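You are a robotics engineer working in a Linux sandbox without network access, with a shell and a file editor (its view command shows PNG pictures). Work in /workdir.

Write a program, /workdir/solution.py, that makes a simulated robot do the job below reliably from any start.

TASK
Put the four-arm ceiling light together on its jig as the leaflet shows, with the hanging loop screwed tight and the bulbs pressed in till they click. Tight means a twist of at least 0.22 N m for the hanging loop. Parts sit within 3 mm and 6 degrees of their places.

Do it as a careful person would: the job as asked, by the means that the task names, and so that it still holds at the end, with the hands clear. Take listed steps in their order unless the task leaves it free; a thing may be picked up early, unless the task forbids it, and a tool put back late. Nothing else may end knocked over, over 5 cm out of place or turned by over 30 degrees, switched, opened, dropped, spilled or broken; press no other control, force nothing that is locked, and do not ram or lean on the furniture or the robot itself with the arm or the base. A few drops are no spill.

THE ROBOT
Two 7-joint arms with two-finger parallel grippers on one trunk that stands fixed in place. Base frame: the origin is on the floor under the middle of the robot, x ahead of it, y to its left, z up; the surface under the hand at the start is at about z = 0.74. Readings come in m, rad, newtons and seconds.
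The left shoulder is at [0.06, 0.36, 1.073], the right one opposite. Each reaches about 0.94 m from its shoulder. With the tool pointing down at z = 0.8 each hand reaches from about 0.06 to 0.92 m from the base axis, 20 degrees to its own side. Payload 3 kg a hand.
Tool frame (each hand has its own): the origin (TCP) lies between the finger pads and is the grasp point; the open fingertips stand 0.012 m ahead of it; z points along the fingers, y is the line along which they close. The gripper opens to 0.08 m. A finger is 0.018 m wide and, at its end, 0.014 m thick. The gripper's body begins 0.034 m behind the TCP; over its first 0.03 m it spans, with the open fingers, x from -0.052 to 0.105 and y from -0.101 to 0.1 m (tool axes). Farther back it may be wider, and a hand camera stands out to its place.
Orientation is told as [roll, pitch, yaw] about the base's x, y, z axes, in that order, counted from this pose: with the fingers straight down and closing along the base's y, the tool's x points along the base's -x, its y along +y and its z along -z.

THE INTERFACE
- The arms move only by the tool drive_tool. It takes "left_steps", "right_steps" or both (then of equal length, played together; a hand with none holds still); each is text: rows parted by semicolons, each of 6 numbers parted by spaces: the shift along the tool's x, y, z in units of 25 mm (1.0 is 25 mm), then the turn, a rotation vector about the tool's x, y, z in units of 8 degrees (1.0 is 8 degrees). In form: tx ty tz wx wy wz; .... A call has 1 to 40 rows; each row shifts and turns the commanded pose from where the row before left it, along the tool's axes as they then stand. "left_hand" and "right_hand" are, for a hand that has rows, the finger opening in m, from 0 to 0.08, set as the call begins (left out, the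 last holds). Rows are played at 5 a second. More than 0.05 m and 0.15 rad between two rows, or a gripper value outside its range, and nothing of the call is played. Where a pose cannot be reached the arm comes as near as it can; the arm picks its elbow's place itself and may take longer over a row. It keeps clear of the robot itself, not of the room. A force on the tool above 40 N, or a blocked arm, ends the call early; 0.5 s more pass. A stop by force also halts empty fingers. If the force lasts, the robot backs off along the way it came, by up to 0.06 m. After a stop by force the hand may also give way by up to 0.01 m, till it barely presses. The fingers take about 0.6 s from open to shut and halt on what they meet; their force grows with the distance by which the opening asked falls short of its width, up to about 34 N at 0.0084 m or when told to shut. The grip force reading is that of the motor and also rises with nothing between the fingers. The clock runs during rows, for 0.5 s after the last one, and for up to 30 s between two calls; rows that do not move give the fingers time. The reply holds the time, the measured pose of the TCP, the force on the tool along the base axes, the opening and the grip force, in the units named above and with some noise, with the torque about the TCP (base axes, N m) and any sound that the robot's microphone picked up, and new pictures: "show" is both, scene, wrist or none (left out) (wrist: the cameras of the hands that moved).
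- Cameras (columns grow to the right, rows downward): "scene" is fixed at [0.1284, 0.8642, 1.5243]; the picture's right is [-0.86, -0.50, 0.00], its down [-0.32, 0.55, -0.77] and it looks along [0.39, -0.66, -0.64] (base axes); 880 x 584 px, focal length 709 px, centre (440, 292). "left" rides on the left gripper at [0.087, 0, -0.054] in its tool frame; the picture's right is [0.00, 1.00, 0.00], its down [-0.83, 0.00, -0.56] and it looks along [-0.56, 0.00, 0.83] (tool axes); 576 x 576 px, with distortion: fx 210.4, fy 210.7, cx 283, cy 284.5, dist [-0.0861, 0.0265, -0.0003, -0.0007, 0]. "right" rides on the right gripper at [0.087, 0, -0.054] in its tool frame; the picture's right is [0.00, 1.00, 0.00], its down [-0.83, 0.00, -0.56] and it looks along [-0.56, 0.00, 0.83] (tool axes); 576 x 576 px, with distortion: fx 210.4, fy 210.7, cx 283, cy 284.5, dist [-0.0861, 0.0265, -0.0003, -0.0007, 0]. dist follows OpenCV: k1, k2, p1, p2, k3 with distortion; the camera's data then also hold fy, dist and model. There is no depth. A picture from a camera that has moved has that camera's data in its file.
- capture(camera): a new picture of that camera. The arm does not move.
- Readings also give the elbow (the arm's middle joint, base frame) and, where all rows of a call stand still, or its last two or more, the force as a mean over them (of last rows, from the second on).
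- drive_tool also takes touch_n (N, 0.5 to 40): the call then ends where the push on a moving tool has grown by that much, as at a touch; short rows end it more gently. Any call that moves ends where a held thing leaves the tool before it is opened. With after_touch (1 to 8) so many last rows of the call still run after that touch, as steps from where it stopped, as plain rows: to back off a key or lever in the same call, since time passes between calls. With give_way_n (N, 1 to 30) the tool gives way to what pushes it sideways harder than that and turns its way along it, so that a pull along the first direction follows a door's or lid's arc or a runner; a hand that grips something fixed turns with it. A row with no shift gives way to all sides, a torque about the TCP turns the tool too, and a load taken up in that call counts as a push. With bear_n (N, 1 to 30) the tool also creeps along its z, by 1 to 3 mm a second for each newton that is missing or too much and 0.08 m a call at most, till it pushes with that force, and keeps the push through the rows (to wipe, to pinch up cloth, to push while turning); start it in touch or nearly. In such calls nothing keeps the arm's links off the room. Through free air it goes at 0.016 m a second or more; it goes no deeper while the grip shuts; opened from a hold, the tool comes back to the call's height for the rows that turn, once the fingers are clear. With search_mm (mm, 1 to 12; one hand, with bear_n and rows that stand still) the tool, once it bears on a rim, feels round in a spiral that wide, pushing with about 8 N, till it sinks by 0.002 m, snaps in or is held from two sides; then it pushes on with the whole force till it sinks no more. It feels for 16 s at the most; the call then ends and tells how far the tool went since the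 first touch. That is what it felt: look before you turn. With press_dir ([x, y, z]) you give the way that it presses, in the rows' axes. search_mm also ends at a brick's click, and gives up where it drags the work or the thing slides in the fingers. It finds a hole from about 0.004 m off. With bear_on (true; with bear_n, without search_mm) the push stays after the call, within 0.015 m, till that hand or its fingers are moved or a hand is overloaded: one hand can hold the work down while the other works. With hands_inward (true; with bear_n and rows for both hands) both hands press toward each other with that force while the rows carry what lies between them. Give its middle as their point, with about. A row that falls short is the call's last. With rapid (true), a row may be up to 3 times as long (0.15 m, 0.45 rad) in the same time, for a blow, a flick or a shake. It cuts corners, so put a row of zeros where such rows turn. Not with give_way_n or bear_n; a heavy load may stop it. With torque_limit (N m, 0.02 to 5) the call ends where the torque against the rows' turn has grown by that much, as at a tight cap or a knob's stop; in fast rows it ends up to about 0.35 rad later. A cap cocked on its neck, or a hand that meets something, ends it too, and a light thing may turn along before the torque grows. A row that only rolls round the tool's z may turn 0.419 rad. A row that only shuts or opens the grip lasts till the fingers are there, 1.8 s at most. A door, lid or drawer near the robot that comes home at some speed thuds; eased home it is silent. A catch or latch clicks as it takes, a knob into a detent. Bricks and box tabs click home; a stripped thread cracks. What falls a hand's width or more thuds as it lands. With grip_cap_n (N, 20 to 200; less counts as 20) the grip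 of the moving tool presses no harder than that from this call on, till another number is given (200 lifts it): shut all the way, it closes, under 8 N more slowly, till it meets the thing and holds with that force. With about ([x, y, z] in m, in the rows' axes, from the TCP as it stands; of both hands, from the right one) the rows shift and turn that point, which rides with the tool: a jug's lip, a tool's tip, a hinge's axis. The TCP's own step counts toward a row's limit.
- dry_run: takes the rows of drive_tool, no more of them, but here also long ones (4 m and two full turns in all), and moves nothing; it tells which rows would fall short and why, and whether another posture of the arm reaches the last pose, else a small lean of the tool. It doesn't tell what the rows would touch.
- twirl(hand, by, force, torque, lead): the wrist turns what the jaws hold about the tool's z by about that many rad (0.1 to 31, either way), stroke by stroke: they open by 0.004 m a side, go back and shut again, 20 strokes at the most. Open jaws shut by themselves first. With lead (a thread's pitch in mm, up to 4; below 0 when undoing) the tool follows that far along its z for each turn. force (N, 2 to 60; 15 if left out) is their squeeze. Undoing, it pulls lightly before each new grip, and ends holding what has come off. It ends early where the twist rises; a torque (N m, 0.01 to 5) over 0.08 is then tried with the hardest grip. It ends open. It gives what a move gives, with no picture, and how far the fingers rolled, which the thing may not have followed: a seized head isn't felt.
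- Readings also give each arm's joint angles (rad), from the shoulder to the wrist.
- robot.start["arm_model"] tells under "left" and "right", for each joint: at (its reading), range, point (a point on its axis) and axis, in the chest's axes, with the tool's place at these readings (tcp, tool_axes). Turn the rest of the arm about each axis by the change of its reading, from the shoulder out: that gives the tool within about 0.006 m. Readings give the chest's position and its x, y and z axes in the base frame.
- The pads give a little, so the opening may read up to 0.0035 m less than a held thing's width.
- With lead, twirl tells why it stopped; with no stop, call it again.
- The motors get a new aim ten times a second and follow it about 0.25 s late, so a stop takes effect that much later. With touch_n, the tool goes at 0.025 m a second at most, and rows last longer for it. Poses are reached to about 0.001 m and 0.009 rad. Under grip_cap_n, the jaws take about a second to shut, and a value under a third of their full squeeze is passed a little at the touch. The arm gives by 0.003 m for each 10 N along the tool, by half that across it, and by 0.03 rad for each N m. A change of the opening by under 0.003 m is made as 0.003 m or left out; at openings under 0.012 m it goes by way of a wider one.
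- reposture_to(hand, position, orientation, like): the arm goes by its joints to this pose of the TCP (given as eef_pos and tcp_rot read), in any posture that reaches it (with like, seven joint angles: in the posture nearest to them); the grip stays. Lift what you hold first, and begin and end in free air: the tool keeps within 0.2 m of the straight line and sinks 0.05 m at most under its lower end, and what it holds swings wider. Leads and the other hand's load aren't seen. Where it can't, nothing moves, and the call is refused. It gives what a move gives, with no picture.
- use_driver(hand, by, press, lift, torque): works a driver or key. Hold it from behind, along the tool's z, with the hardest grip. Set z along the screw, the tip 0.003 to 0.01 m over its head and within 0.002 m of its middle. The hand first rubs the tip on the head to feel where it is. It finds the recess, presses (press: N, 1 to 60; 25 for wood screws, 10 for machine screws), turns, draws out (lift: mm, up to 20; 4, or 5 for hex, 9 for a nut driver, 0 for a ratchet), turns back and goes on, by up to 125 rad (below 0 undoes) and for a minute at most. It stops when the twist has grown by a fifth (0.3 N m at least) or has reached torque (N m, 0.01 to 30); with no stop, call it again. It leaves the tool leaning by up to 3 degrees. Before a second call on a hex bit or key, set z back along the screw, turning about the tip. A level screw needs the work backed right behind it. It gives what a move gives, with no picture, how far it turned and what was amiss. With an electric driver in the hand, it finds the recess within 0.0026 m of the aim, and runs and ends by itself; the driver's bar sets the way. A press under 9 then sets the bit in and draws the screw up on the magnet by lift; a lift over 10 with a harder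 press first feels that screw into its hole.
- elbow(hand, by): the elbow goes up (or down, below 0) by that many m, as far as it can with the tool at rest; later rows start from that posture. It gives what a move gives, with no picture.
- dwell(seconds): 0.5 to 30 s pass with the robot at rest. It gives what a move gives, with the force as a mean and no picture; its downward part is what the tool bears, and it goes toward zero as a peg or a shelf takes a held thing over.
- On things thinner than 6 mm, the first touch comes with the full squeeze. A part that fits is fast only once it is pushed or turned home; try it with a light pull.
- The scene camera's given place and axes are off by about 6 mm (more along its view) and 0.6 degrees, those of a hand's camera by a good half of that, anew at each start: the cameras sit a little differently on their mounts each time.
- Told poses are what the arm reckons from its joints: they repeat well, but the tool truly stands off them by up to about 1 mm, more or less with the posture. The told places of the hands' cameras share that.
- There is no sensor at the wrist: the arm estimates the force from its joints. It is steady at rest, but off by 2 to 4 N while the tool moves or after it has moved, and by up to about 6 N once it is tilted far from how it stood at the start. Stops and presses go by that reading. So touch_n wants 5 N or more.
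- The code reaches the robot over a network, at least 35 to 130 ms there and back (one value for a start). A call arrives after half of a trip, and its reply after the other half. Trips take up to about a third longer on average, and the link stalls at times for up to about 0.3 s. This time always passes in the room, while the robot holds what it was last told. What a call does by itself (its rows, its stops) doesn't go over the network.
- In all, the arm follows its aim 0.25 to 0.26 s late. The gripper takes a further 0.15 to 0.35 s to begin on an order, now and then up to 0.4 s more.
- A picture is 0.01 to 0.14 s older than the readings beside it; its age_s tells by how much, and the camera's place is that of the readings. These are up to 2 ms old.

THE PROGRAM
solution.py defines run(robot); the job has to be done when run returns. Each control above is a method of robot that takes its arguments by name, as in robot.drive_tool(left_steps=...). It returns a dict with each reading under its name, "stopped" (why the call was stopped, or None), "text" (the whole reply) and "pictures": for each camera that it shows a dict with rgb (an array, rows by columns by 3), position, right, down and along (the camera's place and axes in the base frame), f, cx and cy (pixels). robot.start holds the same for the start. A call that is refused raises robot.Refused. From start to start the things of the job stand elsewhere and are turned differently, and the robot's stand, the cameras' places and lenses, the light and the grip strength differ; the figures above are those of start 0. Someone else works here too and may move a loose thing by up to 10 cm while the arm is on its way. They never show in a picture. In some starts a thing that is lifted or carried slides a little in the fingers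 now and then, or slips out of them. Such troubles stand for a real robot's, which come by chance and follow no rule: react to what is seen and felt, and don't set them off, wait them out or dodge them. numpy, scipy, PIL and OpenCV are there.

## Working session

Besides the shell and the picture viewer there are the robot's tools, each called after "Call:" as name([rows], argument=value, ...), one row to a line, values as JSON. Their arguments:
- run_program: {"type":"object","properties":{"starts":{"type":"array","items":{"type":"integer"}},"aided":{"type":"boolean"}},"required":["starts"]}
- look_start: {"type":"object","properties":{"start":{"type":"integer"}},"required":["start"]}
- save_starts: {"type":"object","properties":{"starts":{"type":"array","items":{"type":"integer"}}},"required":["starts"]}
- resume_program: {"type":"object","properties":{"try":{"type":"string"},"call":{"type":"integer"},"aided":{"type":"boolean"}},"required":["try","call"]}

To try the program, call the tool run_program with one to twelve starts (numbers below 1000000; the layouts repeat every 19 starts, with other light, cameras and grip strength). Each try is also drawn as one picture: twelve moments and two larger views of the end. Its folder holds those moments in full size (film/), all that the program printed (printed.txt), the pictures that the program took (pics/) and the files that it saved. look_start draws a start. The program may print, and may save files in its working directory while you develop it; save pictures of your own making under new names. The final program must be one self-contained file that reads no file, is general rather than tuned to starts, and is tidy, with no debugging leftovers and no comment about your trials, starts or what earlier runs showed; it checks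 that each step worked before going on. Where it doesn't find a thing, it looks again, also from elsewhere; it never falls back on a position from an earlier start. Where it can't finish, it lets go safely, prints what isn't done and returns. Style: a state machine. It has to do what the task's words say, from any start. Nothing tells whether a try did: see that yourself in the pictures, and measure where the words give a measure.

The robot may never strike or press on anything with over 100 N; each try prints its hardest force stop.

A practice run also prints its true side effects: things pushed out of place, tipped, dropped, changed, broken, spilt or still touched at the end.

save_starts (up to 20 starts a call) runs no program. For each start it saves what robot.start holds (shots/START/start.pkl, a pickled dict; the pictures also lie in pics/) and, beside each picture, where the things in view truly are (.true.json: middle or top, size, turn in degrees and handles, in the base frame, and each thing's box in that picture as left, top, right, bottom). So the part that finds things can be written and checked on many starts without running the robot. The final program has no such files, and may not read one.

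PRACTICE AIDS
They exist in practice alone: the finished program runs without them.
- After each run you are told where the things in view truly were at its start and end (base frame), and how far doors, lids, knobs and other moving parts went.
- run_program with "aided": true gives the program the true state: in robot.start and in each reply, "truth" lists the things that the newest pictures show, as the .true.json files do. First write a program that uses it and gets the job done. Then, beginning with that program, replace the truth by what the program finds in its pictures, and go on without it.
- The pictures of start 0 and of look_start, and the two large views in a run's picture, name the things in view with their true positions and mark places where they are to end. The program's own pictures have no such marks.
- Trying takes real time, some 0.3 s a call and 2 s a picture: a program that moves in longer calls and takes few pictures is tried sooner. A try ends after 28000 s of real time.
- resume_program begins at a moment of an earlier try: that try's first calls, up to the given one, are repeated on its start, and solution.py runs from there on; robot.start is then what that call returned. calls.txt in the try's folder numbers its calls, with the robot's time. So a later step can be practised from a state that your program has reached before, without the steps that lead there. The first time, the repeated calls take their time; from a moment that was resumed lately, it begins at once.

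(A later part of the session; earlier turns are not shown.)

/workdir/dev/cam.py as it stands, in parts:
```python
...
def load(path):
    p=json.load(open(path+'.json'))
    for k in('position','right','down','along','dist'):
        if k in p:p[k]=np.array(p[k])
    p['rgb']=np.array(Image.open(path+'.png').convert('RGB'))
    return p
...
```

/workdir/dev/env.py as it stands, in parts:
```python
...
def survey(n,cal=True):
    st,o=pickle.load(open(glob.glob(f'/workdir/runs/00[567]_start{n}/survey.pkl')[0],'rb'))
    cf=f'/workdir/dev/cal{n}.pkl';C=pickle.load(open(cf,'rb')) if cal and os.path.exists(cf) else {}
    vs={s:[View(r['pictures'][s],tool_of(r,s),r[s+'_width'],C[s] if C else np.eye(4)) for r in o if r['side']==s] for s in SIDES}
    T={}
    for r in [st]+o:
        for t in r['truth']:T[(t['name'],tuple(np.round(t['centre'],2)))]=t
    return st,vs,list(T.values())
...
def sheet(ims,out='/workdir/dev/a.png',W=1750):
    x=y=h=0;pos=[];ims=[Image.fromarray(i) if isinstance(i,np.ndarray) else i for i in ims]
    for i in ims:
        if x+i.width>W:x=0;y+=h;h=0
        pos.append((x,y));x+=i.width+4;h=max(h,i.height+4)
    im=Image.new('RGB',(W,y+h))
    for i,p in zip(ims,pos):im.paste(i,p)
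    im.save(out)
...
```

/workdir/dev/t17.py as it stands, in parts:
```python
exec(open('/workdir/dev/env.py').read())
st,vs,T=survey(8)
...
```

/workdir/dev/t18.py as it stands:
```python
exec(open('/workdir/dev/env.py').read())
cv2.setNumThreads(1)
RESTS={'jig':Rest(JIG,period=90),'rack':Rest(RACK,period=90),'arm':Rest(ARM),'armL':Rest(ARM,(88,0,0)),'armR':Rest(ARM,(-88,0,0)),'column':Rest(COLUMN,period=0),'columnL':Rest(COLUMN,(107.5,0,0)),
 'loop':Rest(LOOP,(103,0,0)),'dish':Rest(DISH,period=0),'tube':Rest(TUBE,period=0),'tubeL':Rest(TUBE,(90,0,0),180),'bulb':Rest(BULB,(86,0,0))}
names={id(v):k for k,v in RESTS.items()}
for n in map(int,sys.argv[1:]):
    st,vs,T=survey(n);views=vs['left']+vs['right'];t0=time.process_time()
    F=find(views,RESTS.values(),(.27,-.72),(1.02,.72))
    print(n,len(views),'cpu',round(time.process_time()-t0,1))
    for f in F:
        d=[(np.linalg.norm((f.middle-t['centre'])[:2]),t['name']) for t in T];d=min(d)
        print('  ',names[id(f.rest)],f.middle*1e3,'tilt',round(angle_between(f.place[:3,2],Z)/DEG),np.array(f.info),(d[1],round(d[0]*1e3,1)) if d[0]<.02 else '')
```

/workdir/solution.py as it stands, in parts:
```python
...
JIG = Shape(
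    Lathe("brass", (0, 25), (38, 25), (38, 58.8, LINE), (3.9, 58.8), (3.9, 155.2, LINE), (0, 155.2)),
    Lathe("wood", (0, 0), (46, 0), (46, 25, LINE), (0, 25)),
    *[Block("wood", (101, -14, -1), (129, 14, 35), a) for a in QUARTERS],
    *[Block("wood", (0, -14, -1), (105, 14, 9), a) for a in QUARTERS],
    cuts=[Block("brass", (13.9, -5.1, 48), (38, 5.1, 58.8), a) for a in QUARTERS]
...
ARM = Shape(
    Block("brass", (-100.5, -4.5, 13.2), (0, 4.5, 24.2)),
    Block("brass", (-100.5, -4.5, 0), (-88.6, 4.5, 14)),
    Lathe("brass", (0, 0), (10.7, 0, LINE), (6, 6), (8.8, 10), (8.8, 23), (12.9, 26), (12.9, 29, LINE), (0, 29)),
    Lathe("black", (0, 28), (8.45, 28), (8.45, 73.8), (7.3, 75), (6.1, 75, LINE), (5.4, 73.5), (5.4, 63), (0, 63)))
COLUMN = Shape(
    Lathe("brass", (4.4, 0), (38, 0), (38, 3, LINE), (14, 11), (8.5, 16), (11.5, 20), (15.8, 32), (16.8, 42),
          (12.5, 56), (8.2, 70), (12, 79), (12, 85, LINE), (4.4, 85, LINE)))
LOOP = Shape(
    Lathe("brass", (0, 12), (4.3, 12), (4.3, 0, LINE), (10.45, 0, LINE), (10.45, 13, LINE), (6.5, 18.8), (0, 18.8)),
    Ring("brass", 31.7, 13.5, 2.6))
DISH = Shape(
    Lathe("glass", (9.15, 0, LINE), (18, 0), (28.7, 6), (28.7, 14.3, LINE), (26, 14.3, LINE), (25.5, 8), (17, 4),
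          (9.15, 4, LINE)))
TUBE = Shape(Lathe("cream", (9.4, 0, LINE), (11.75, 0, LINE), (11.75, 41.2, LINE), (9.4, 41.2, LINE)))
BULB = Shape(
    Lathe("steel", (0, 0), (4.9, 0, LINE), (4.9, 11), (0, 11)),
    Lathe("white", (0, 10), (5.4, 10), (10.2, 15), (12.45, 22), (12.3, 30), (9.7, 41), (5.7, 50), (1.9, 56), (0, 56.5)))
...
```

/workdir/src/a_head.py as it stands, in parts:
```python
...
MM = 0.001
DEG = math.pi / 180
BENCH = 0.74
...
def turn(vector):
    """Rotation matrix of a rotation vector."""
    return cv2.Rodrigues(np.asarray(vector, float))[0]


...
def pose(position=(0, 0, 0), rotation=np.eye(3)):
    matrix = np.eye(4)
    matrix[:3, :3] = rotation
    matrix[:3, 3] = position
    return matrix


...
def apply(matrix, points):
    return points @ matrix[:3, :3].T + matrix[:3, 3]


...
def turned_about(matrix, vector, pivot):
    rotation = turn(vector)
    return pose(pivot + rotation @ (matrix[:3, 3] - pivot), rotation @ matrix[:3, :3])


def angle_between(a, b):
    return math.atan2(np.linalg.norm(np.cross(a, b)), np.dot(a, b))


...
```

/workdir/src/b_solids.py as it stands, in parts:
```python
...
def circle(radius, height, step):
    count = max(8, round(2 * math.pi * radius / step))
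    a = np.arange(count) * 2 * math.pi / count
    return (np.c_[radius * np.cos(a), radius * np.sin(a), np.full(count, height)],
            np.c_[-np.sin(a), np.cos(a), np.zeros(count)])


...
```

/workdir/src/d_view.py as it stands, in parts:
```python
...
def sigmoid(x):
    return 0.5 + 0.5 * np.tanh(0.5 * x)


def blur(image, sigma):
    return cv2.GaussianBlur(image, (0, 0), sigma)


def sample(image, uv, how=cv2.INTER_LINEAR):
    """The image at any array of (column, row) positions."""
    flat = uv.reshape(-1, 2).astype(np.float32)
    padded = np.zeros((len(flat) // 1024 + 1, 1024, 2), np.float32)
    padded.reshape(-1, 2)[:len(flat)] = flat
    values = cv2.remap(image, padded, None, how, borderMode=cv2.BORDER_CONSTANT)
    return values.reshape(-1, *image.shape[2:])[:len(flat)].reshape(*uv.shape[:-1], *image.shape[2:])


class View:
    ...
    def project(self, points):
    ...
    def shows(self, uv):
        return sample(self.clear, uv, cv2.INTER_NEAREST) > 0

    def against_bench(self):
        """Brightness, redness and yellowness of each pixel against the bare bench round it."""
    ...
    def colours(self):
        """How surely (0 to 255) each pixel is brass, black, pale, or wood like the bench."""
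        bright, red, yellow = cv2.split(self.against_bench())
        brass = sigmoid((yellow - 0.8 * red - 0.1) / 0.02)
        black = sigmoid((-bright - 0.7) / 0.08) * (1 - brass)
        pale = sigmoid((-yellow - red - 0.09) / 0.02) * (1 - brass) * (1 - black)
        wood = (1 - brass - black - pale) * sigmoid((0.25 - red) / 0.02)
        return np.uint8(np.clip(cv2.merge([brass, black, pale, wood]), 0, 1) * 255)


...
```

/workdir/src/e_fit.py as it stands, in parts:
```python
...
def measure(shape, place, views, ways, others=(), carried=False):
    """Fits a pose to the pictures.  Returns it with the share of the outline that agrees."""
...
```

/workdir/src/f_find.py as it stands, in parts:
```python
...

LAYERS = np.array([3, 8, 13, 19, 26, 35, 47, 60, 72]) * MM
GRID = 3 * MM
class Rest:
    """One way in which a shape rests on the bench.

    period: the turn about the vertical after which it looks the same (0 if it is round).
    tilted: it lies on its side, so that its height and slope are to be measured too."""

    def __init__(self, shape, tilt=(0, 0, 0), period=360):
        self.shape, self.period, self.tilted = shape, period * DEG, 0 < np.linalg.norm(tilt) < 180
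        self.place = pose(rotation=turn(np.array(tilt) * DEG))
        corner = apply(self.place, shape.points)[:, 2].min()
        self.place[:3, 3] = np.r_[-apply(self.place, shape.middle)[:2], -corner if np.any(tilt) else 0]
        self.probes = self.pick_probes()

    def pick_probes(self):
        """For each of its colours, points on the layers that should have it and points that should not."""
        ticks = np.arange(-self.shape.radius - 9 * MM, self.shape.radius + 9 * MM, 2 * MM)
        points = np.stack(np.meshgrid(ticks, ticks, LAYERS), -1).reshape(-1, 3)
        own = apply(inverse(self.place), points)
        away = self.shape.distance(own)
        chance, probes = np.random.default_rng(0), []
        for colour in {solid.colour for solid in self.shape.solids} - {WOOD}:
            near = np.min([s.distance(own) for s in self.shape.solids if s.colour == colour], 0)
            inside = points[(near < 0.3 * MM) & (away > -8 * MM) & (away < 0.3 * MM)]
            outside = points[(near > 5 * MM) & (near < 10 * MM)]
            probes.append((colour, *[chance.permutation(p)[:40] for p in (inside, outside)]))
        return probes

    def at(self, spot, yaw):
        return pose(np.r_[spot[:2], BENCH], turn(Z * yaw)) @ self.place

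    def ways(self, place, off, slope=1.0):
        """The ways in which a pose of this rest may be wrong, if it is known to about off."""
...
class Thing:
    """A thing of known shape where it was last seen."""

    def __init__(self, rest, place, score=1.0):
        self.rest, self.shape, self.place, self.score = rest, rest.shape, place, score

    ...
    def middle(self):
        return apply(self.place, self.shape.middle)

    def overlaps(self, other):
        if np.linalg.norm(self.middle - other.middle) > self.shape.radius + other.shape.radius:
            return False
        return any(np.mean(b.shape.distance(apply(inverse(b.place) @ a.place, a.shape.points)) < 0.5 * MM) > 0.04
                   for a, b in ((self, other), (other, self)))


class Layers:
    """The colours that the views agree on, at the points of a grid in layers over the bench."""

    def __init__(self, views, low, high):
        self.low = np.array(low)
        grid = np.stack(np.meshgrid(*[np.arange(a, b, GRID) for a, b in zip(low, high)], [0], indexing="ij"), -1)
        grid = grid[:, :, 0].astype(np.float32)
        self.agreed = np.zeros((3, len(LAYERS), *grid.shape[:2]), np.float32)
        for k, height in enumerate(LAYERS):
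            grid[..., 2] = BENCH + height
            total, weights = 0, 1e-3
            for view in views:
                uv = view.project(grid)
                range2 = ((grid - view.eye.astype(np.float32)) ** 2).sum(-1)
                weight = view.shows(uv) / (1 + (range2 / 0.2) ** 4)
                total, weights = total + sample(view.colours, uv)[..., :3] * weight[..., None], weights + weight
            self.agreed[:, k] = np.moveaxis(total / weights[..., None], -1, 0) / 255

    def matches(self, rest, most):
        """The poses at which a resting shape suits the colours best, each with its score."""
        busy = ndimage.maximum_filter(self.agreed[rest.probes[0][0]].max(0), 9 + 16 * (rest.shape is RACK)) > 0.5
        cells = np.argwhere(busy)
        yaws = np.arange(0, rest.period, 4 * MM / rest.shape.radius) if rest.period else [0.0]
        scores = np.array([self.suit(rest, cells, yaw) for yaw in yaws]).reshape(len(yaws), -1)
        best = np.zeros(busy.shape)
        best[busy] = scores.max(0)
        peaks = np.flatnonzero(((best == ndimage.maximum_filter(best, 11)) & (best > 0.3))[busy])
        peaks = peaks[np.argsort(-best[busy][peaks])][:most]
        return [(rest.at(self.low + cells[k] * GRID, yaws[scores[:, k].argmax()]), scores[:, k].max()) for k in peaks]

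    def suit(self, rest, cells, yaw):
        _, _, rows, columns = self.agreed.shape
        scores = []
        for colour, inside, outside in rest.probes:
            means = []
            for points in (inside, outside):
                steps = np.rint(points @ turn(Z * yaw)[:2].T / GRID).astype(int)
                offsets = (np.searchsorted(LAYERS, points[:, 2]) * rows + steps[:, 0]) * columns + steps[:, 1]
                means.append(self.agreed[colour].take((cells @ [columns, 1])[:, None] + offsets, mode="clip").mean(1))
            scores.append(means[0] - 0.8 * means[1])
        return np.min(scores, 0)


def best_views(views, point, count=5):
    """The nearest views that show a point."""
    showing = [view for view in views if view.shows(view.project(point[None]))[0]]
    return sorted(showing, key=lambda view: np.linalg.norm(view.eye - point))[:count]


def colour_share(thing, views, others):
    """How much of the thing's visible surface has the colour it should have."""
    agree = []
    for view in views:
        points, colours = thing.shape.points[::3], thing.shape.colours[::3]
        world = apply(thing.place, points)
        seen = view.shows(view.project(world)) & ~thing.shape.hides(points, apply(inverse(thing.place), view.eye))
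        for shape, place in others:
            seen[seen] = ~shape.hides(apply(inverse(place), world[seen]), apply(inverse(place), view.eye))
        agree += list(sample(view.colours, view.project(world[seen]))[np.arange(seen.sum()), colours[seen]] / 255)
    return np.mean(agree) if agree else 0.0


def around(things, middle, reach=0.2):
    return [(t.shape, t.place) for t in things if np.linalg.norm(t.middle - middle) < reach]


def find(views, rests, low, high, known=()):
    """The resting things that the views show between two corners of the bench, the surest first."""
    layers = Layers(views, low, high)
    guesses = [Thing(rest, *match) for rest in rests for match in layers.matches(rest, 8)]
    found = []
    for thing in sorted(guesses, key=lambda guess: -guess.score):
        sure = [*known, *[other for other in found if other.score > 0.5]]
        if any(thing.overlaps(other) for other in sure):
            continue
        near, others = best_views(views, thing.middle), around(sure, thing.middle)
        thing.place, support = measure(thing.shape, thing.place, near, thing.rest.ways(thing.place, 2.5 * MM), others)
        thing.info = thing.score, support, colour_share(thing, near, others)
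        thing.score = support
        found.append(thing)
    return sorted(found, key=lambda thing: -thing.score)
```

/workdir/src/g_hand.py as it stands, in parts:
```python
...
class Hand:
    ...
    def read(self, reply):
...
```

```bash
cd /workdir; python - <<'EOF'
s=open('src/f_find.py').read()
a=s.index('class Layers:');b=s.index('def best_views')
s=s[:a]+'''class Layers:
    """The colours that the views agree on, at the points of a grid in layers over the bench."""

    RIM = 48    # empty cells round the grid

    def __init__(self, views, low, high):
        self.low = np.array(low)
        grid = np.stack(np.meshgrid(*[np.arange(a, b, GRID) for a, b in zip(low, high)], [0], indexing="ij"), -1)
        grid, self.size = grid[:, :, 0].astype(np.float32), grid.shape[:2]
        self.agreed = np.zeros((3, len(LAYERS), *np.add(self.size, 2 * self.RIM)), np.uint8)
        self.striking = np.zeros_like(self.agreed)
        for k, height in enumerate(LAYERS):
            grid[..., 2] = BENCH + height
            total, weights = np.zeros((*self.size, 4), np.float32), np.full(self.size, 1e-3, np.float32)
            for view in views:
                area = tuple(slice(*np.clip((view.eye[i] + np.array([-0.6, 0.6]) - low[i]) / GRID, 0, None).astype(int))
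                             for i in (0, 1))
                uv = view.project(grid[area])
                offset = grid[area] - view.eye.astype(np.float32)
                weight = view.shows(uv) / (1 + (np.einsum("ijk,ijk->ij", offset, offset) / 0.2) ** 4)
                total[area] += sample(view.colours, uv) * weight[..., None]
                weights[area] += weight
            for colour in (BRASS, BLACK, PALE):
                mean = np.pad(total[..., colour] / weights, self.RIM, "edge")
                self.agreed[colour, k] = mean
                self.striking[colour, k] = mean - 0.8 * cv2.blur(mean, (41, 41)) > 70

    def matches(self, rest):
        """The poses at which a resting shape suits the colours, each with its score."""
        best, best_yaw = np.zeros(self.size), np.zeros(self.size)
        for yaw in np.arange(0, rest.period, 5 * MM / rest.shape.radius) if rest.period else [0.0]:
            likely = True
            for colour, inside, _ in rest.probes:
                hits = sum(self.striking[colour, k, i:i + self.size[0], j:j + self.size[1]]
                           for k, i, j in self.steps(inside[:10], yaw))
                likely = likely & (hits >= 5)
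            cells = np.nonzero(likely)
            score = np.min([self.mean(colour, inside, cells, yaw) - 0.8 * self.mean(colour, outside, cells, yaw)
                            for colour, inside, outside in rest.probes], 0)
            best_yaw[cells] = np.where(score > best[cells], yaw, best_yaw[cells])
            best[cells] = np.maximum(best[cells], score)
        peaks = np.argwhere((best == ndimage.maximum_filter(best, 11)) & (best > 0.28))
        return [(rest.at(self.low + cell * GRID, best_yaw[tuple(cell)]), best[tuple(cell)]) for cell in peaks]

    def steps(self, points, yaw):
        across = np.rint(points @ turn(Z * yaw)[:2].T / GRID).astype(int) + self.RIM
        return np.c_[np.searchsorted(LAYERS, points[:, 2]), across]

    def mean(self, colour, points, cells, yaw):
        k, i, j = self.steps(points, yaw).T
        return self.agreed[colour, k, cells[0][:, None] + i, cells[1][:, None] + j].mean(1) / 255


'''+s[b:]
s=s.replace('layers.matches(rest, 8)','layers.matches(rest)')
s=s.replace("for other in found if other.score > 0.5]]","for other in found if other.score > 0.42]]")
open('src/f_find.py','w').write(s)
s=open('src/d_view.py').read()
s=s.replace('''    flat = uv.reshape(-1, 2).astype(np.float32)
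''','''    flat = uv.reshape(-1, 2)
''')
open('src/d_view.py','w').write(s)
EOF
sed -i 's/(.27,-.72),(1.02,.72)/(.3,-.68),(1.0,.68)/' dev/t18.py; python -m cProfile -s cumtime dev/t18.py 8 2>&1 | cut -c1-130| head -85
```

```text
8 12 cpu 26.9
   arm [611.95 244.13 777.5 ] tilt 0 [0.6  0.76 0.75] ('light arm', np.float64(1.1))
   tube [644.3  -23.74 760.6 ] tilt 0 [0.44 0.76 0.58] ('candle tube', np.float64(0.8))
   arm [616.23 368.11 777.5 ] tilt 0 [0.57 0.75 0.69] ('light arm', np.float64(0.8))
   column [922.69 410.73 782.5 ] tilt 0 [0.54 0.73 0.76] ('brass column', np.float64(0.8))
   arm [780.83 290.55 777.5 ] tilt 0 [0.55 0.72 0.66] ('light arm', np.float64(1.3))
   arm [557.73  26.92 777.5 ] tilt 0 [0.62 0.72 0.77] ('light arm', np.float64(1.0))
   tube [ 747.51 -250.62  760.6 ] tilt 0 [0.39 0.7  0.55] ('candle tube', np.float64(1.5))
   tube [ 588.4  -414.17  760.6 ] tilt 0 [0.37 0.69 0.64] ('candle tube', np.float64(1.6))
   dish [769.94 -52.36 747.15] tilt 0 [0.64 0.67 0.97] ('glass dish', np.float64(1.6))
   loop [764.35 485.45 747.89] tilt 103 [0.58 0.65 0.62] 
   dish [ 665.31 -411.36  747.15] tilt 0 [0.73 0.62 0.98] ('glass dish', np.float64(0.7))
   bulb [ 491.59 -232.46  752.15] tilt 91 [0.76 0.6  0.89] ('candle bulb', np.float64(0.7))
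   dish [ 650.3  -185.71  747.15] tilt 0 [0.72 0.59 0.95] ('glass dish', np.float64(1.3))
   bulb [ 815.69 -265.85  752.5 ] tilt 91 [0.79 0.59 0.89] ('candle bulb', np.float64(1.3))
   dish [582.94 -93.89 747.15] tilt 0 [0.71 0.58 0.97] ('glass dish', np.float64(1.1))
   bulb [ 892.6  -383.13  752.17] tilt 91 [0.83 0.55 0.84] ('candle bulb', np.float64(2.0))
   jig [749.88  31.2  817.1 ] tilt 0 [0.51 0.38 0.78] 
   bulb [ 813.71 -186.88  752.68] tilt 87 [0.78 0.38 0.86] 
   bulb [913.95 116.27 752.79] tilt 84 [0.61 0.36 0.8 ] 
   tubeL [913.03  53.19 751.35] tilt 89 [0.41 0.33 0.95] 
   tubeL [928.07 231.11 751.29] tilt 87 [0.48 0.33 0.84] 
   tubeL [ 908.71 -159.34  751.08] tilt 90 [0.48 0.3  0.86] 
   tubeL [917.68 123.63 752.32] tilt 93 [0.44 0.29 0.61] 
   tubeL [912.     8.52 751.66] tilt 93 [0.42 0.28 0.96] 
   tubeL [915.42 173.51 751.6 ] tilt 90 [0.48 0.27 0.9 ] 
   tubeL [910.68 -42.8  751.94] tilt 91 [0.44 0.27 0.96] 
   tubeL [ 818.2  -187.32  751.92] tilt 90 [0.58 0.27 0.74] 
   bulb [780.2  117.49 752.5 ] tilt 87 [0.43 0.27 0.34] ('candle tube', np.float64(4.7))
   tubeL [909.82 -97.32 751.56] tilt 92 [0.43 0.26 0.85] 
   bulb [ 911.68 -169.75  752.56] tilt 88 [0.47 0.25 0.74] 
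   loop [945.76 154.22 747.44] tilt 101 [0.33 0.25 0.24] 
   tubeL [ 935.5  -664.55  751.65] tilt 91 [0.48 0.25 0.73] 
   loop [920.96 103.79 747.19] tilt 101 [0.33 0.24 0.22] 
   tubeL [ 964.43 -661.47  751.29] tilt 90 [0.46 0.24 0.76] 
   bulb [848.92 632.36 752.64] tilt 87 [0.44 0.24 0.22] 
   columnL [923.99 160.94 763.25] tilt 105 [0.33 0.24 0.2 ] 
   loop [ 302.28 -406.48  746.91] tilt 99 [0.42 0.24 0.21] 
   columnL [ 302.68 -510.01  763.73] tilt 109 [0.3  0.24 0.18] 
   tubeL [910.4  -64.51 751.28] tilt 90 [0.43 0.24 0.93] 
   tube [913.32 129.2  760.6 ] tilt 0 [0.42 0.24 0.54] 
   columnL [729.91  31.48 763.69] tilt 111 [0.47 0.24 0.59] 
   loop [300.66  18.68 746.2 ] tilt 103 [0.28 0.24 0.13] 
   bulb [916.68 230.23 752.49] tilt 87 [0.5  0.23 0.71] 
   columnL [909.87 102.51 763.75] tilt 106 [0.31 0.23 0.18] 
   arm [ 309.52 -457.7   777.5 ] tilt 0 [0.34 0.23 0.36] 
   bulb [ 999.47 -666.23  752.64] tilt 83 [0.48 0.23 0.91] 
   loop [ 307.05 -616.41  746.8 ] tilt 104 [0.32 0.23 0.1 ] 
   loop [776.31  54.53 747.36] tilt 103 [0.33 0.23 0.6 ] 
   tube [790.85 126.84 760.6 ] tilt 0 [0.37 0.23 0.37] ('candle tube', np.float64(18.9))
   tube [ 670.09 -596.82  760.6 ] tilt 0 [0.45 0.23 0.43] 
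   tube [912.69 -86.92 760.6 ] tilt 0 [0.38 0.23 0.85] 
   tube [ 967.72 -662.81  760.6 ] tilt 0 [0.36 0.22 0.78] 
   tube [913.07 -51.32 760.6 ] tilt 0 [0.36 0.22 0.89] 
   column [738.92  14.28 782.5 ] tilt 0 [0.32 0.22 0.66] 
   tubeL [792.73 113.5  752.  ] tilt 89 [0.3  0.22 0.33] ('candle tube', np.float64(15.7))
   tubeL [ 668.57 -609.25  751.39] tilt 93 [0.39 0.22 0.32] 
   tube [ 999.38 -666.65  760.6 ] tilt 0 [0.33 0.22 0.76] 
   bulb [ 748.58 -247.72  752.55] tilt 86 [0.45 0.22 0.35] ('candle tube', np.float64(4.6))
   columnL [893.36 131.64 764.19] tilt 108 [0.29 0.22 0.18] 
   loop [939.37  93.69 747.51] tilt 99 [0.32 0.22 0.23] 
   columnL [916.05 394.16 764.52] tilt 112 [0.55 0.21 0.53] ('brass column', np.float64(17.3))
   columnL [947.75 159.56 763.65] tilt 108 [0.31 0.21 0.2 ] 
   tubeL [ 999.86 -661.18  750.96] tilt 92 [0.43 0.21 0.78] 
   column [732.69  37.08 782.5 ] tilt 0 [0.32 0.21 0.62] 
   loop [ 304.52 -554.4   747.22] tilt 104 [0.31 0.21 0.12] 
   bulb [ 933.22 -664.55  752.05] tilt 88 [0.52 0.2  0.72] 
   tube [ 936.46 -669.08  760.6 ] tilt 0 [0.36 0.2  0.69] 
   loop [722.22  21.19 747.05] tilt 105 [0.43 0.2  0.7 ] 
   columnL [887.51 414.72 763.97] tilt 105 [0.55 0.2  0.59] 
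   tube [913.05 228.26 760.6 ] tilt 0 [0.37 0.2  0.77] 
   tubeL [917.2  100.29 751.78] tilt 92 [0.44 0.2  0.72] 
   column [771.9   15.35 782.5 ] tilt 0 [0.28 0.2  0.62] 
   bulb [849.64 679.22 752.33] tilt 87 [0.47 0.2  0.2 ] 
   tube [913.22 174.46 760.6 ] tilt 0 [0.38 0.2  0.88] 
   columnL [ 309.49 -654.44  763.71] tilt 105 [0.32 0.19 0.1 ] 
   bulb [ 670.07 -595.79  752.63] tilt 85 [0.57 0.19 0.31] 
   columnL [749.38  54.32 763.67] tilt 108 [0.48 0.19 0.65] 
   tube [ 918.36 -669.03  760.6 ] tilt 0 [0.36 0.19 0.66] 
   dish [923.11 -70.52 747.15] tilt 0 [0.37 0.19 0.79] 
   loop [885.   396.75 747.1 ] tilt 103 [0.55 0.19 0.58] 
   columnL [ 303.11 -631.49  763.72] tilt 108 [0.31 0.18 0.12] 
   bulb [ 588.57 -410.59  752.24] tilt 85 [0.43 0.18 0.35] ('candle tube', np.float64(4.7))
   loop [ 315.03 -648.04  747.33] tilt 101 [0.35 0.18 0.07] 
   dish [ 922.87 -103.89  747.15] tilt 0 [0.36 0.18 0.76] 
```

```bash
cd /workdir; python - <<'EOF'
s=open('src/f_find.py').read()
a=s.index('def find(')
s=s[:a]+'''def verified(thing, views, known, off=3 * MM):
    """Fits a thing to the nearest views.  Tells whether they really show it."""
    near, others = best_views(views, thing.middle), around(known, thing.middle)
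    for _ in range(3):
        place, score = measure(thing.shape, thing.place, near, thing.rest.ways(thing.place, off), others)
        gain, thing.place, thing.score = score - thing.score, place, score
        if score < 0.22 or score > 0.55 or gain < 0.02:
            break
    thing.info = colour_share(thing, near, others) if thing.score > 0.3 else 0
    return thing.score > 0.42 and thing.info > 0.3


def find(views, wanted, low, high, known=()):
    """Looks between two corners of the bench for so many things of each shape, beside the known ones."""
    layers, found = Layers(views, low, high), []
    for rest in RESTS:
        missing = wanted.get(rest.shape, 0) - sum(thing.shape is rest.shape for thing in found)
        misses = 0
        for place, s in sorted(layers.matches(rest) if missing > 0 else [], key=lambda match: -match[1]):
            thing, sure = Thing(rest, place), [*known, *found]
            thing.first = s
            if any(thing.overlaps(other, 0.3) for other in sure):
                continue
            if verified(thing, views, sure) and not any(thing.overlaps(other, 0.08) for other in sure):
                found.append(thing)
                missing -= 1
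            else:
                misses += 1
                MISSED.append(thing)
            if missing == 0 or misses == 10:
                break
    return found


MISSED = []
RESTS = [Rest(JIG, period=90), Rest(RACK, period=90), Rest(ARM), Rest(COLUMN, period=0), Rest(LOOP, (103, 0, 0)),
         Rest(DISH, period=0), Rest(BULB, (90, 0, 0)), Rest(TUBE, period=0),
         Rest(ARM, (88, 0, 0)), Rest(ARM, (-88, 0, 0)), Rest(COLUMN, (107.5, 0, 0)), Rest(TUBE, (90, 0, 0), 180)]
'''
s=s.replace('place, score=1.0)','place, score=0.0)').replace('def overlaps(self, other):','def overlaps(self, other, share):')
s=s.replace("< 0.5 * MM) > 0.04","< 2 * MM) > share")
s=s.replace('[3, 8, 13, 19, 26, 35, 47, 60, 72]','[3, 8, 13, 19, 26, 33, 40, 52, 66]')
open('src/f_find.py','w').write(s)
EOF
cat > dev/t18.py <<'EOF'
exec(open('/workdir/dev/env.py').read())
cv2.setNumThreads(1)
NAME={JIG:'jig',RACK:'rack',ARM:'arm',COLUMN:'column',LOOP:'loop',DISH:'dish',TUBE:'tube',BULB:'bulb'}
W={JIG:1,RACK:1,ARM:4,COLUMN:1,LOOP:1,DISH:4,TUBE:4,BULB:4}
for n in map(int,sys.argv[1:]):
    st,vs,T=survey(n);views=vs['left']+vs['right'];t0=time.process_time();MISSED.clear()
    F=find(views,W,(.3,-.68),(1.0,.68))
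    pickle.dump([(RESTS.index(f.rest),f.place) for f in F],open(f'dev/found{n}.pkl','wb'))
    print(n,'cpu',round(time.process_time()-t0,1),'missing',{NAME[k]:c-sum(f.shape is k for f in F) for k,c in W.items() if c!=sum(f.shape is k for f in F)},'misses',len(MISSED),'lowest',*[(NAME[f.shape],round(f.score,2),round(float(f.first),2),round(float(f.info),2)) for f in sorted(F,key=lambda f:f.score)[:2]],'best miss',*[(NAME[f.shape],round(f.score,2),(f.middle[:2]*1e3).round()) for f in sorted(MISSED,key=lambda f:-f.score)[:1]])
    for t in T:
        d=min(((np.linalg.norm((f.middle-t['centre'])[:2]),NAME[f.shape]) for f in F))
        if d[0]>.003 or d[1] not in t['name']:print('    truth',t['name'],t['centre'],t.get('tilt'),d)
    for f in F:
        if f.shape is BULB and abs(angle_between(f.place[:3,2],Z)/DEG-90)>4:print('    tilted',f.middle*1e3,round(angle_between(f.place[:3,2],Z)/DEG),round(f.score,2))
EOF
export OPENBLAS_NUM_THREADS=1; python dev/t18.py 1 2 3 4 5 6 7 8 9 > /tmp/a.txt 2>&1 & python dev/t18.py 10 11 12 13 14 15 16 17 18 19 >/tmp/b.txt 2>&1; wait; cat /tmp/a.txt /tmp/b.txt
```

```text
1 cpu 12.0 missing {'jig': 1, 'rack': 1, 'bulb': 1} misses 14 lowest ('bulb', 0.45, 0.73, 0.92) ('dish', 0.6, 0.71, 0.99) best miss ('bulb', 0.42, array([ 912., -420.]))
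    tilted [ 567.58 -234.46  752.33] 85 0.45
2 cpu 9.8 missing {'jig': 1, 'rack': 1} misses 7 lowest ('bulb', 0.42, 0.77, 0.89) ('bulb', 0.45, 0.75, 0.8) best miss ('rack', 0.28, array([ 706., -635.]))
    tilted [ 761.49 -187.85  753.08] 84 0.61
3 cpu 7.3 missing {'jig': 1, 'rack': 1} misses 3 lowest ('bulb', 0.43, 0.77, 0.86) ('bulb', 0.43, 0.76, 0.86) best miss ('jig', 0.3, array([ 650., -120.]))
4 cpu 11.2 missing {'jig': 1, 'rack': 1, 'tube': 1} misses 24 lowest ('loop', 0.5, 0.63, 0.6) ('dish', 0.6, 0.73, 1.0) best miss ('tube', 0.35, array([ 824., -581.]))
    truth candle tube [0.867, -0.208, 0.76] 0 (np.float64(0.12188102389676424), 'bulb')
5 cpu 11.7 missing {'jig': 1, 'rack': 1} misses 2 lowest ('bulb', 0.43, 0.77, 0.85) ('bulb', 0.44, 0.76, 0.94) best miss ('jig', 0.33, array([ 651., -121.]))
    truth candle bulb [0.829, -0.525, 0.752] 94 (np.float64(0.003146382031831052), 'bulb')
    truth candle bulb [0.787, -0.425, 0.752] 94 (np.float64(0.0035727614258770062), 'bulb')
    truth candle bulb [0.69, -0.349, 0.752] 94 (np.float64(0.0030842169224632537), 'bulb')
    tilted [ 788.53 -428.23  752.2 ] 86 0.49
6 cpu 15.7 missing {'jig': 1, 'rack': 1, 'tube': 1} misses 24 lowest ('bulb', 0.45, 0.78, 0.87) ('dish', 0.47, 0.68, 0.99) best miss ('tube', 0.32, array([794., 221.]))
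    truth candle tube [0.843, -0.135, 0.76] 0 (np.float64(0.07623776312653162), 'bulb')
7 cpu 6.9 missing {'jig': 1, 'rack': 1} misses 2 lowest ('bulb', 0.47, 0.76, 0.83) ('dish', 0.56, 0.76, 0.98) best miss ('jig', 0.22, array([650., -21.]))
8 cpu 10.2 missing {'jig': 1, 'rack': 1} misses 9 lowest ('bulb', 0.44, 0.76, 0.9) ('bulb', 0.57, 0.79, 0.86) best miss ('jig', 0.26, array([750.,  31.]))
9 cpu 12.6 missing {'jig': 1, 'rack': 1, 'bulb': 2} misses 14 lowest ('bulb', 0.43, 0.74, 0.9) ('dish', 0.5, 0.74, 0.99) best miss ('bulb', 0.41, array([823.,  92.]))
    truth candle bulb [0.811, -0.317, 0.752] 94 (np.float64(0.07154683093305463), 'dish')
    truth candle bulb [0.485, -0.409, 0.752] 94 (np.float64(0.13741321463634332), 'bulb')
10 cpu 12.0 missing {'jig': 1, 'rack': 1, 'loop': 1} misses 16 lowest ('bulb', 0.46, 0.75, 0.88) ('dish', 0.58, 0.72, 0.97) best miss ('tube', 0.28, array([ 812., -681.]))
11 cpu 9.1 missing {'jig': 1, 'rack': 1, 'loop': 1, 'bulb': 2} misses 24 lowest ('bulb', 0.43, 0.74, 0.92) ('tube', 0.45, 0.48, 0.65) best miss ('bulb', 0.38, array([ 448., -138.]))
    truth candle bulb [0.447, -0.139, 0.752] 94 (np.float64(0.12095321776161791), 'dish')
    truth candle bulb [0.555, -0.187, 0.752] 94 (np.float64(0.0045314200275074394), 'bulb')
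    truth candle bulb [0.659, -0.483, 0.752] 104 (np.float64(0.14873617233749437), 'bulb')
    tilted [ 800.95 -438.59  752.78] 94 0.54
12 cpu 7.4 missing {'jig': 1, 'rack': 1} misses 2 lowest ('bulb', 0.45, 0.74, 0.89) ('bulb', 0.46, 0.73, 0.92) best miss ('jig', 0.24, array([650., -19.]))
13 cpu 11.0 missing {'jig': 1, 'rack': 1} misses 13 lowest ('bulb', 0.45, 0.78, 0.87) ('bulb', 0.46, 0.76, 0.9) best miss ('tube', 0.27, array([ 912., -244.]))
14 cpu 7.3 missing {'jig': 1, 'rack': 1} misses 12 lowest ('loop', 0.49, 0.61, 0.71) ('dish', 0.54, 0.74, 0.99) best miss ('tube', 0.25, array([ 812., -124.]))
    tilted [ 523.07 -315.98  752.23] 95 0.63
15 cpu 12.6 missing {'jig': 1, 'rack': 1, 'loop': 1, 'bulb': 1} misses 34 lowest ('tube', 0.45, 0.53, 0.6) ('tube', 0.49, 0.43, 0.49) best miss ('bulb', 0.4, array([773.,   7.]))
    truth candle bulb [0.772, 0.007, 0.752] 94 (np.float64(0.08277828107110369), 'bulb')
    tilted [ 874.1  -361.08  752.79] 95 0.52
    tilted [ 495.57 -163.    752.45] 94 0.55
16 cpu 9.8 missing {'jig': 1, 'rack': 1, 'bulb': 1} misses 16 lowest ('bulb', 0.42, 0.73, 0.9) ('loop', 0.54, 0.72, 0.67) best miss ('bulb', 0.4, array([547., -58.]))
    truth candle bulb [0.548, -0.059, 0.752] 94 (np.float64(0.05933059335709365), 'tube')
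17 cpu 9.2 missing {'jig': 1, 'rack': 1} misses 8 lowest ('bulb', 0.45, 0.75, 0.89) ('bulb', 0.46, 0.74, 0.85) best miss ('rack', 0.3, array([ 725., -640.]))
    tilted [ 666.15 -315.21  751.92] 85 0.45
18 cpu 8.9 missing {'jig': 1, 'rack': 1} misses 3 lowest ('bulb', 0.45, 0.76, 0.81) ('dish', 0.55, 0.73, 0.98) best miss ('jig', 0.25, array([701.,  31.]))
19 cpu 12.8 missing {'jig': 1, 'rack': 1} misses 10 lowest ('bulb', 0.49, 0.77, 0.9) ('dish', 0.57, 0.76, 0.98) best miss ('rack', 0.36, array([ 708., -629.]))
    tilted [731.36  -8.31 752.09] 94 0.64
```

```bash
cd /workdir; cat > dev/t17.py <<'EOF'
exec(open('/workdir/dev/env.py').read())
ims=[]
for n,c in ((8,(.82,-.355)),(12,(.72,-.405)),(4,(.867,-.208)),(6,(.843,-.135))):
  st,vs,T=survey(n);c=np.r_[c,BENCH+.015]
  for v in best_views(vs['right']+vs['left'],c,4):
    u=v.project(c[None])[0].astype(int);r=50;t=v.against_bench()
    M=np.array([[2,0,-2*(u[0]-r)],[0,2,-2*(u[1]-r)]],float)
    ims+=[cv2.warpAffine(i,M,(4*r,4*r)) for i in (v.rgb,np.ascontiguousarray(v.colours[...,:3]))]
    if n in(8,12):print(sample(t,v.project(c+np.array([[.028,.028,0],[-.028,.028,0],[.028,-.028,0]]))).ravel())
sheet(ims,W=1640)
EOF
python dev/t17.py
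```

```text
[-1.33  0.15  0.21 -1.32  0.12  0.12 -1.19  0.13  0.12]
[-1.37  0.24  0.52 -1.25  0.18  0.32 -1.11  0.17  0.25]
[-0.87  0.18  0.43 -0.81  0.15  0.33 -0.99  0.19  0.47]
[-0.66  0.11  0.25 -0.63  0.12  0.22 -0.43  0.07  0.15]
[-1.34  0.13  0.14 -1.35  0.09  0.21 -1.28  0.12  0.18]
[-1.41  0.13  0.21 -1.32  0.15  0.3  -1.32  0.08  0.24]
[-1.24  0.17  0.44 -1.06  0.15  0.39 -1.2   0.2   0.4 ]
[-0.63  0.1   0.12 -0.93  0.14  0.28 -0.68  0.09  0.12]
```

View /workdir/dev/a.png

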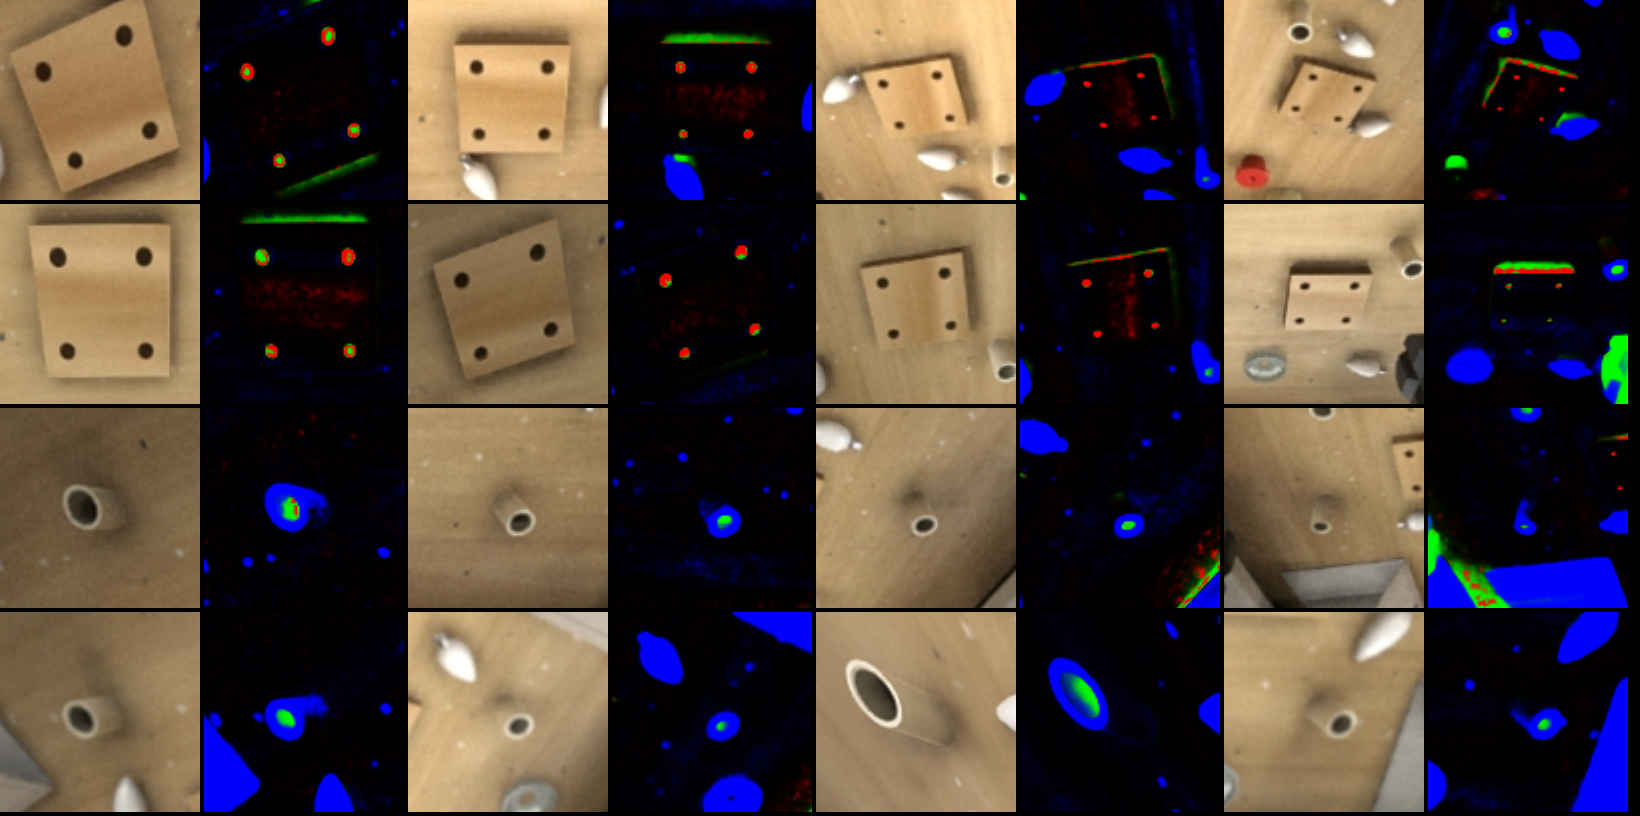

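```bash
cd /workdir; python - <<'EOF'
s=open('src/f_find.py').read()
a=s.index('def colour_share');b=s.index('def around')
s=s[:a]+s[b:]
a=s.index('def verified(');b=s.index('def find(')
s=s[:a]+'''def verified(thing, views, known, spins=(0,), off=3 * MM):
    """Fits a thing to the nearest views, starting from several headings.  Tells whether they show it."""
    near, others = best_views(views, thing.middle), around(known, thing.middle)

    def fitted(place):
        return measure(thing.shape, place, near, thing.rest.ways(place, off), others)

    tries = [fitted(turned_about(thing.place, Z * spin * DEG, thing.middle)) for spin in spins]
    thing.place, thing.score = max(tries, key=lambda fit: fit[1])
    if 0.25 < thing.score < 0.55:
        thing.place, thing.score = fitted(thing.place)
    return thing.score > 0.42


'''+s[b:]
s=s.replace('verified(thing, views, sure) and','verified(thing, views, sure, rest.spins) and')
s=s.replace('''measured too."""

    def __init__(self, shape, tilt=(0, 0, 0), period=360):
        self.shape, self.period, self.tilted = shape, period * DEG, 0 < np.linalg.norm(tilt) < 180
        self.place = pose(rotation=turn(np.array(tilt) * DEG))
        corner = apply(self.place, shape.points)[:, 2].min()
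        self.place[:3, 3] = np.r_[-apply(self.place, shape.middle)[:2], -corner if np.any(tilt) else 0]
        self.probes = self.pick_probes()

    def pick_probes(self):''','''measured too.
    spins: turns about the vertical that its colours alone cannot tell apart.
    lowest: the height from which its colour stands out against the bench."""

    def __init__(self, shape, tilt=0, period=360, spins=(0,), lowest=0.0):
        self.shape, self.period, self.spins, self.tilted = shape, period * DEG, spins, tilt % 180 != 0
        self.place = pose(rotation=turn(X * tilt * DEG))
        corner = apply(self.place, shape.points)[:, 2].min() if tilt else 0
        self.place[:3, 3] = np.r_[-apply(self.place, shape.middle)[:2], -corner]
        self.probes = self.pick_probes(LAYERS[LAYERS > lowest])

    def pick_probes(self, layers):''').replace('np.meshgrid(ticks, ticks, LAYERS)','np.meshgrid(ticks, ticks, layers)')
a=s.index('RESTS = [')
s=s[:a]+'''RESTS = [Rest(JIG, period=0.1, spins=range(0, 90, 9)), Rest(RACK, period=90),
         Rest(ARM), Rest(COLUMN, period=0), Rest(LOOP, 103, spins=(0, 180)), Rest(DISH, period=0),
         Rest(BULB, 90, spins=(0, 180)), Rest(TUBE, period=0, lowest=35 * MM),
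         Rest(ARM, 88), Rest(ARM, -88), Rest(COLUMN, 107.5), Rest(TUBE, 90, period=180)]
'''
open('src/f_find.py','w').write(s)
s=open('src/d_view.py').read()
s=s.replace("black = sigmoid((-bright - 0.7) / 0.08) * (1 - brass)","black = sigmoid((-bright - 0.7) / 0.08)")
s=s.replace("wood = (1 - brass - black - pale) * sigmoid((0.25 - red) / 0.02)","wood = (1 - brass) * (1 - black) * (1 - pale) * sigmoid((0.25 - red) / 0.02)")
s=s.replace("np.uint8(np.clip(cv2.merge([brass, black, pale, wood]), 0, 1) * 255)","np.uint8(cv2.merge([brass, black, pale, wood]) * 255)")
open('src/d_view.py','w').write(s)
EOF
sed -i 's/,round(float(f.info),2)//' dev/t18.py
cat > dev/both.sh <<'EOF'
export OPENBLAS_NUM_THREADS=1; python $1 1 2 3 4 5 6 7 8 9 > /tmp/a.txt 2>&1 & python $1 10 11 12 13 14 15 16 17 18 19 >/tmp/b.txt 2>&1; wait; cat /tmp/a.txt /tmp/b.txt
EOF
bash dev/both.sh dev/t18.py
```

```text
1 cpu 20.2 missing {} misses 0 lowest ('bulb', 0.59, 0.74) ('dish', 0.6, 0.71) best miss
2 cpu 18.2 missing {} misses 0 lowest ('dish', 0.56, 0.74) ('dish', 0.63, 0.72) best miss
    tilted [ 761.52 -187.99  752.95] 85 0.63
3 cpu 18.5 missing {} misses 1 lowest ('dish', 0.51, 0.68) ('dish', 0.54, 0.72) best miss ('column', 0.15, array([879., 313.]))
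    tilted [ 603.47 -480.13  752.26] 94 0.65
4 cpu 18.4 missing {} misses 0 lowest ('loop', 0.5, 0.63) ('jig', 0.57, 0.42) best miss
5 cpu 19.3 missing {} misses 0 lowest ('loop', 0.58, 0.58) ('tube', 0.6, 0.79) best miss
6 cpu 19.1 missing {'rack': 1} misses 1 lowest ('dish', 0.47, 0.68) ('tube', 0.48, 0.85) best miss ('rack', 0.17, array([ 663., -575.]))
7 cpu 21.0 missing {} misses 0 lowest ('dish', 0.56, 0.76) ('jig', 0.6, 0.45) best miss
8 cpu 19.2 missing {} misses 0 lowest ('dish', 0.58, 0.71) ('bulb', 0.59, 0.79) best miss
9 cpu 19.2 missing {'rack': 1} misses 1 lowest ('dish', 0.5, 0.74) ('dish', 0.5, 0.7) best miss ('rack', 0.16, array([611., 309.]))
10 cpu 21.8 missing {'loop': 1} misses 10 lowest ('dish', 0.58, 0.72) ('arm', 0.59, 0.5) best miss ('loop', 0.24, array([545., 125.]))
11 cpu 25.4 missing {'rack': 1, 'loop': 1} misses 13 lowest ('tube', 0.45, 0.81) ('tube', 0.45, 0.8) best miss ('loop', 0.34, array([679.,  41.]))
    tilted [ 800.95 -438.59  752.78] 94 0.54
    tilted [ 660.68 -482.93  752.08] 101 0.52
12 cpu 19.8 missing {} misses 0 lowest ('loop', 0.61, 0.58) ('dish', 0.62, 0.73) best miss
13 cpu 22.3 missing {} misses 1 lowest ('loop', 0.48, 0.53) ('arm', 0.55, 0.54) best miss ('loop', 0.16, array([884., 365.]))
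14 cpu 22.3 missing {} misses 1 lowest ('loop', 0.49, 0.61) ('jig', 0.51, 0.43) best miss ('rack', 0.14, array([ 996., -649.]))
    tilted [ 523.07 -315.98  752.23] 95 0.63
15 cpu 21.0 missing {'rack': 1, 'loop': 1} misses 12 lowest ('tube', 0.45, 0.83) ('tube', 0.51, 0.83) best miss ('rack', 0.27, array([ 707., -631.]))
    tilted [ 874.1  -361.08  752.79] 95 0.52
    tilted [ 495.57 -163.    752.45] 94 0.55
16 cpu 21.9 missing {} misses 0 lowest ('jig', 0.52, 0.42) ('loop', 0.54, 0.72) best miss
17 cpu 17.8 missing {} misses 0 lowest ('dish', 0.57, 0.71) ('jig', 0.62, 0.41) best miss
18 cpu 17.0 missing {} misses 1 lowest ('dish', 0.55, 0.73) ('dish', 0.59, 0.75) best miss ('column', 0.17, array([865., 391.]))
19 cpu 16.0 missing {} misses 0 lowest ('dish', 0.57, 0.76) ('jig', 0.62, 0.41) best miss
    tilted [731.36  -8.31 752.09] 94 0.64
```

```bash
cd /workdir; cat > dev/t19.py <<'EOF'
exec(open('/workdir/dev/env.py').read())
ims=[]
for n in (10,11,15):
    st,vs,T=survey(n);views=vs['left']+vs['right']
    g=np.stack(np.meshgrid(np.arange(1.0,.3,-.0016),np.arange(.68,-.68,-.0016),[BENCH+.008],indexing='ij'),-1)[:,:,0]
    tot=0;ws=1e-9
    for v in views:
        uv=v.project(g);w=v.shows(uv)/((np.linalg.norm(g-v.eye,axis=-1)/.35)**30+1e-9);tot=tot+sample(v.rgb,uv)*w[...,None];ws=ws+w
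    im=(tot/ws[...,None]).astype(np.uint8)
    for k,P in pickle.load(open(f'dev/found{n}.pkl','rb')):
        c=apply(P,RESTS[k].shape.middle);cv2.circle(im,(int((.68-c[1])/.0016),int((1-c[0])/.0016)),3,(0,255,255),-1)
    ims.append(im)
sheet(ims)
EOF
python dev/t19.py
```

```text
(no output)
```

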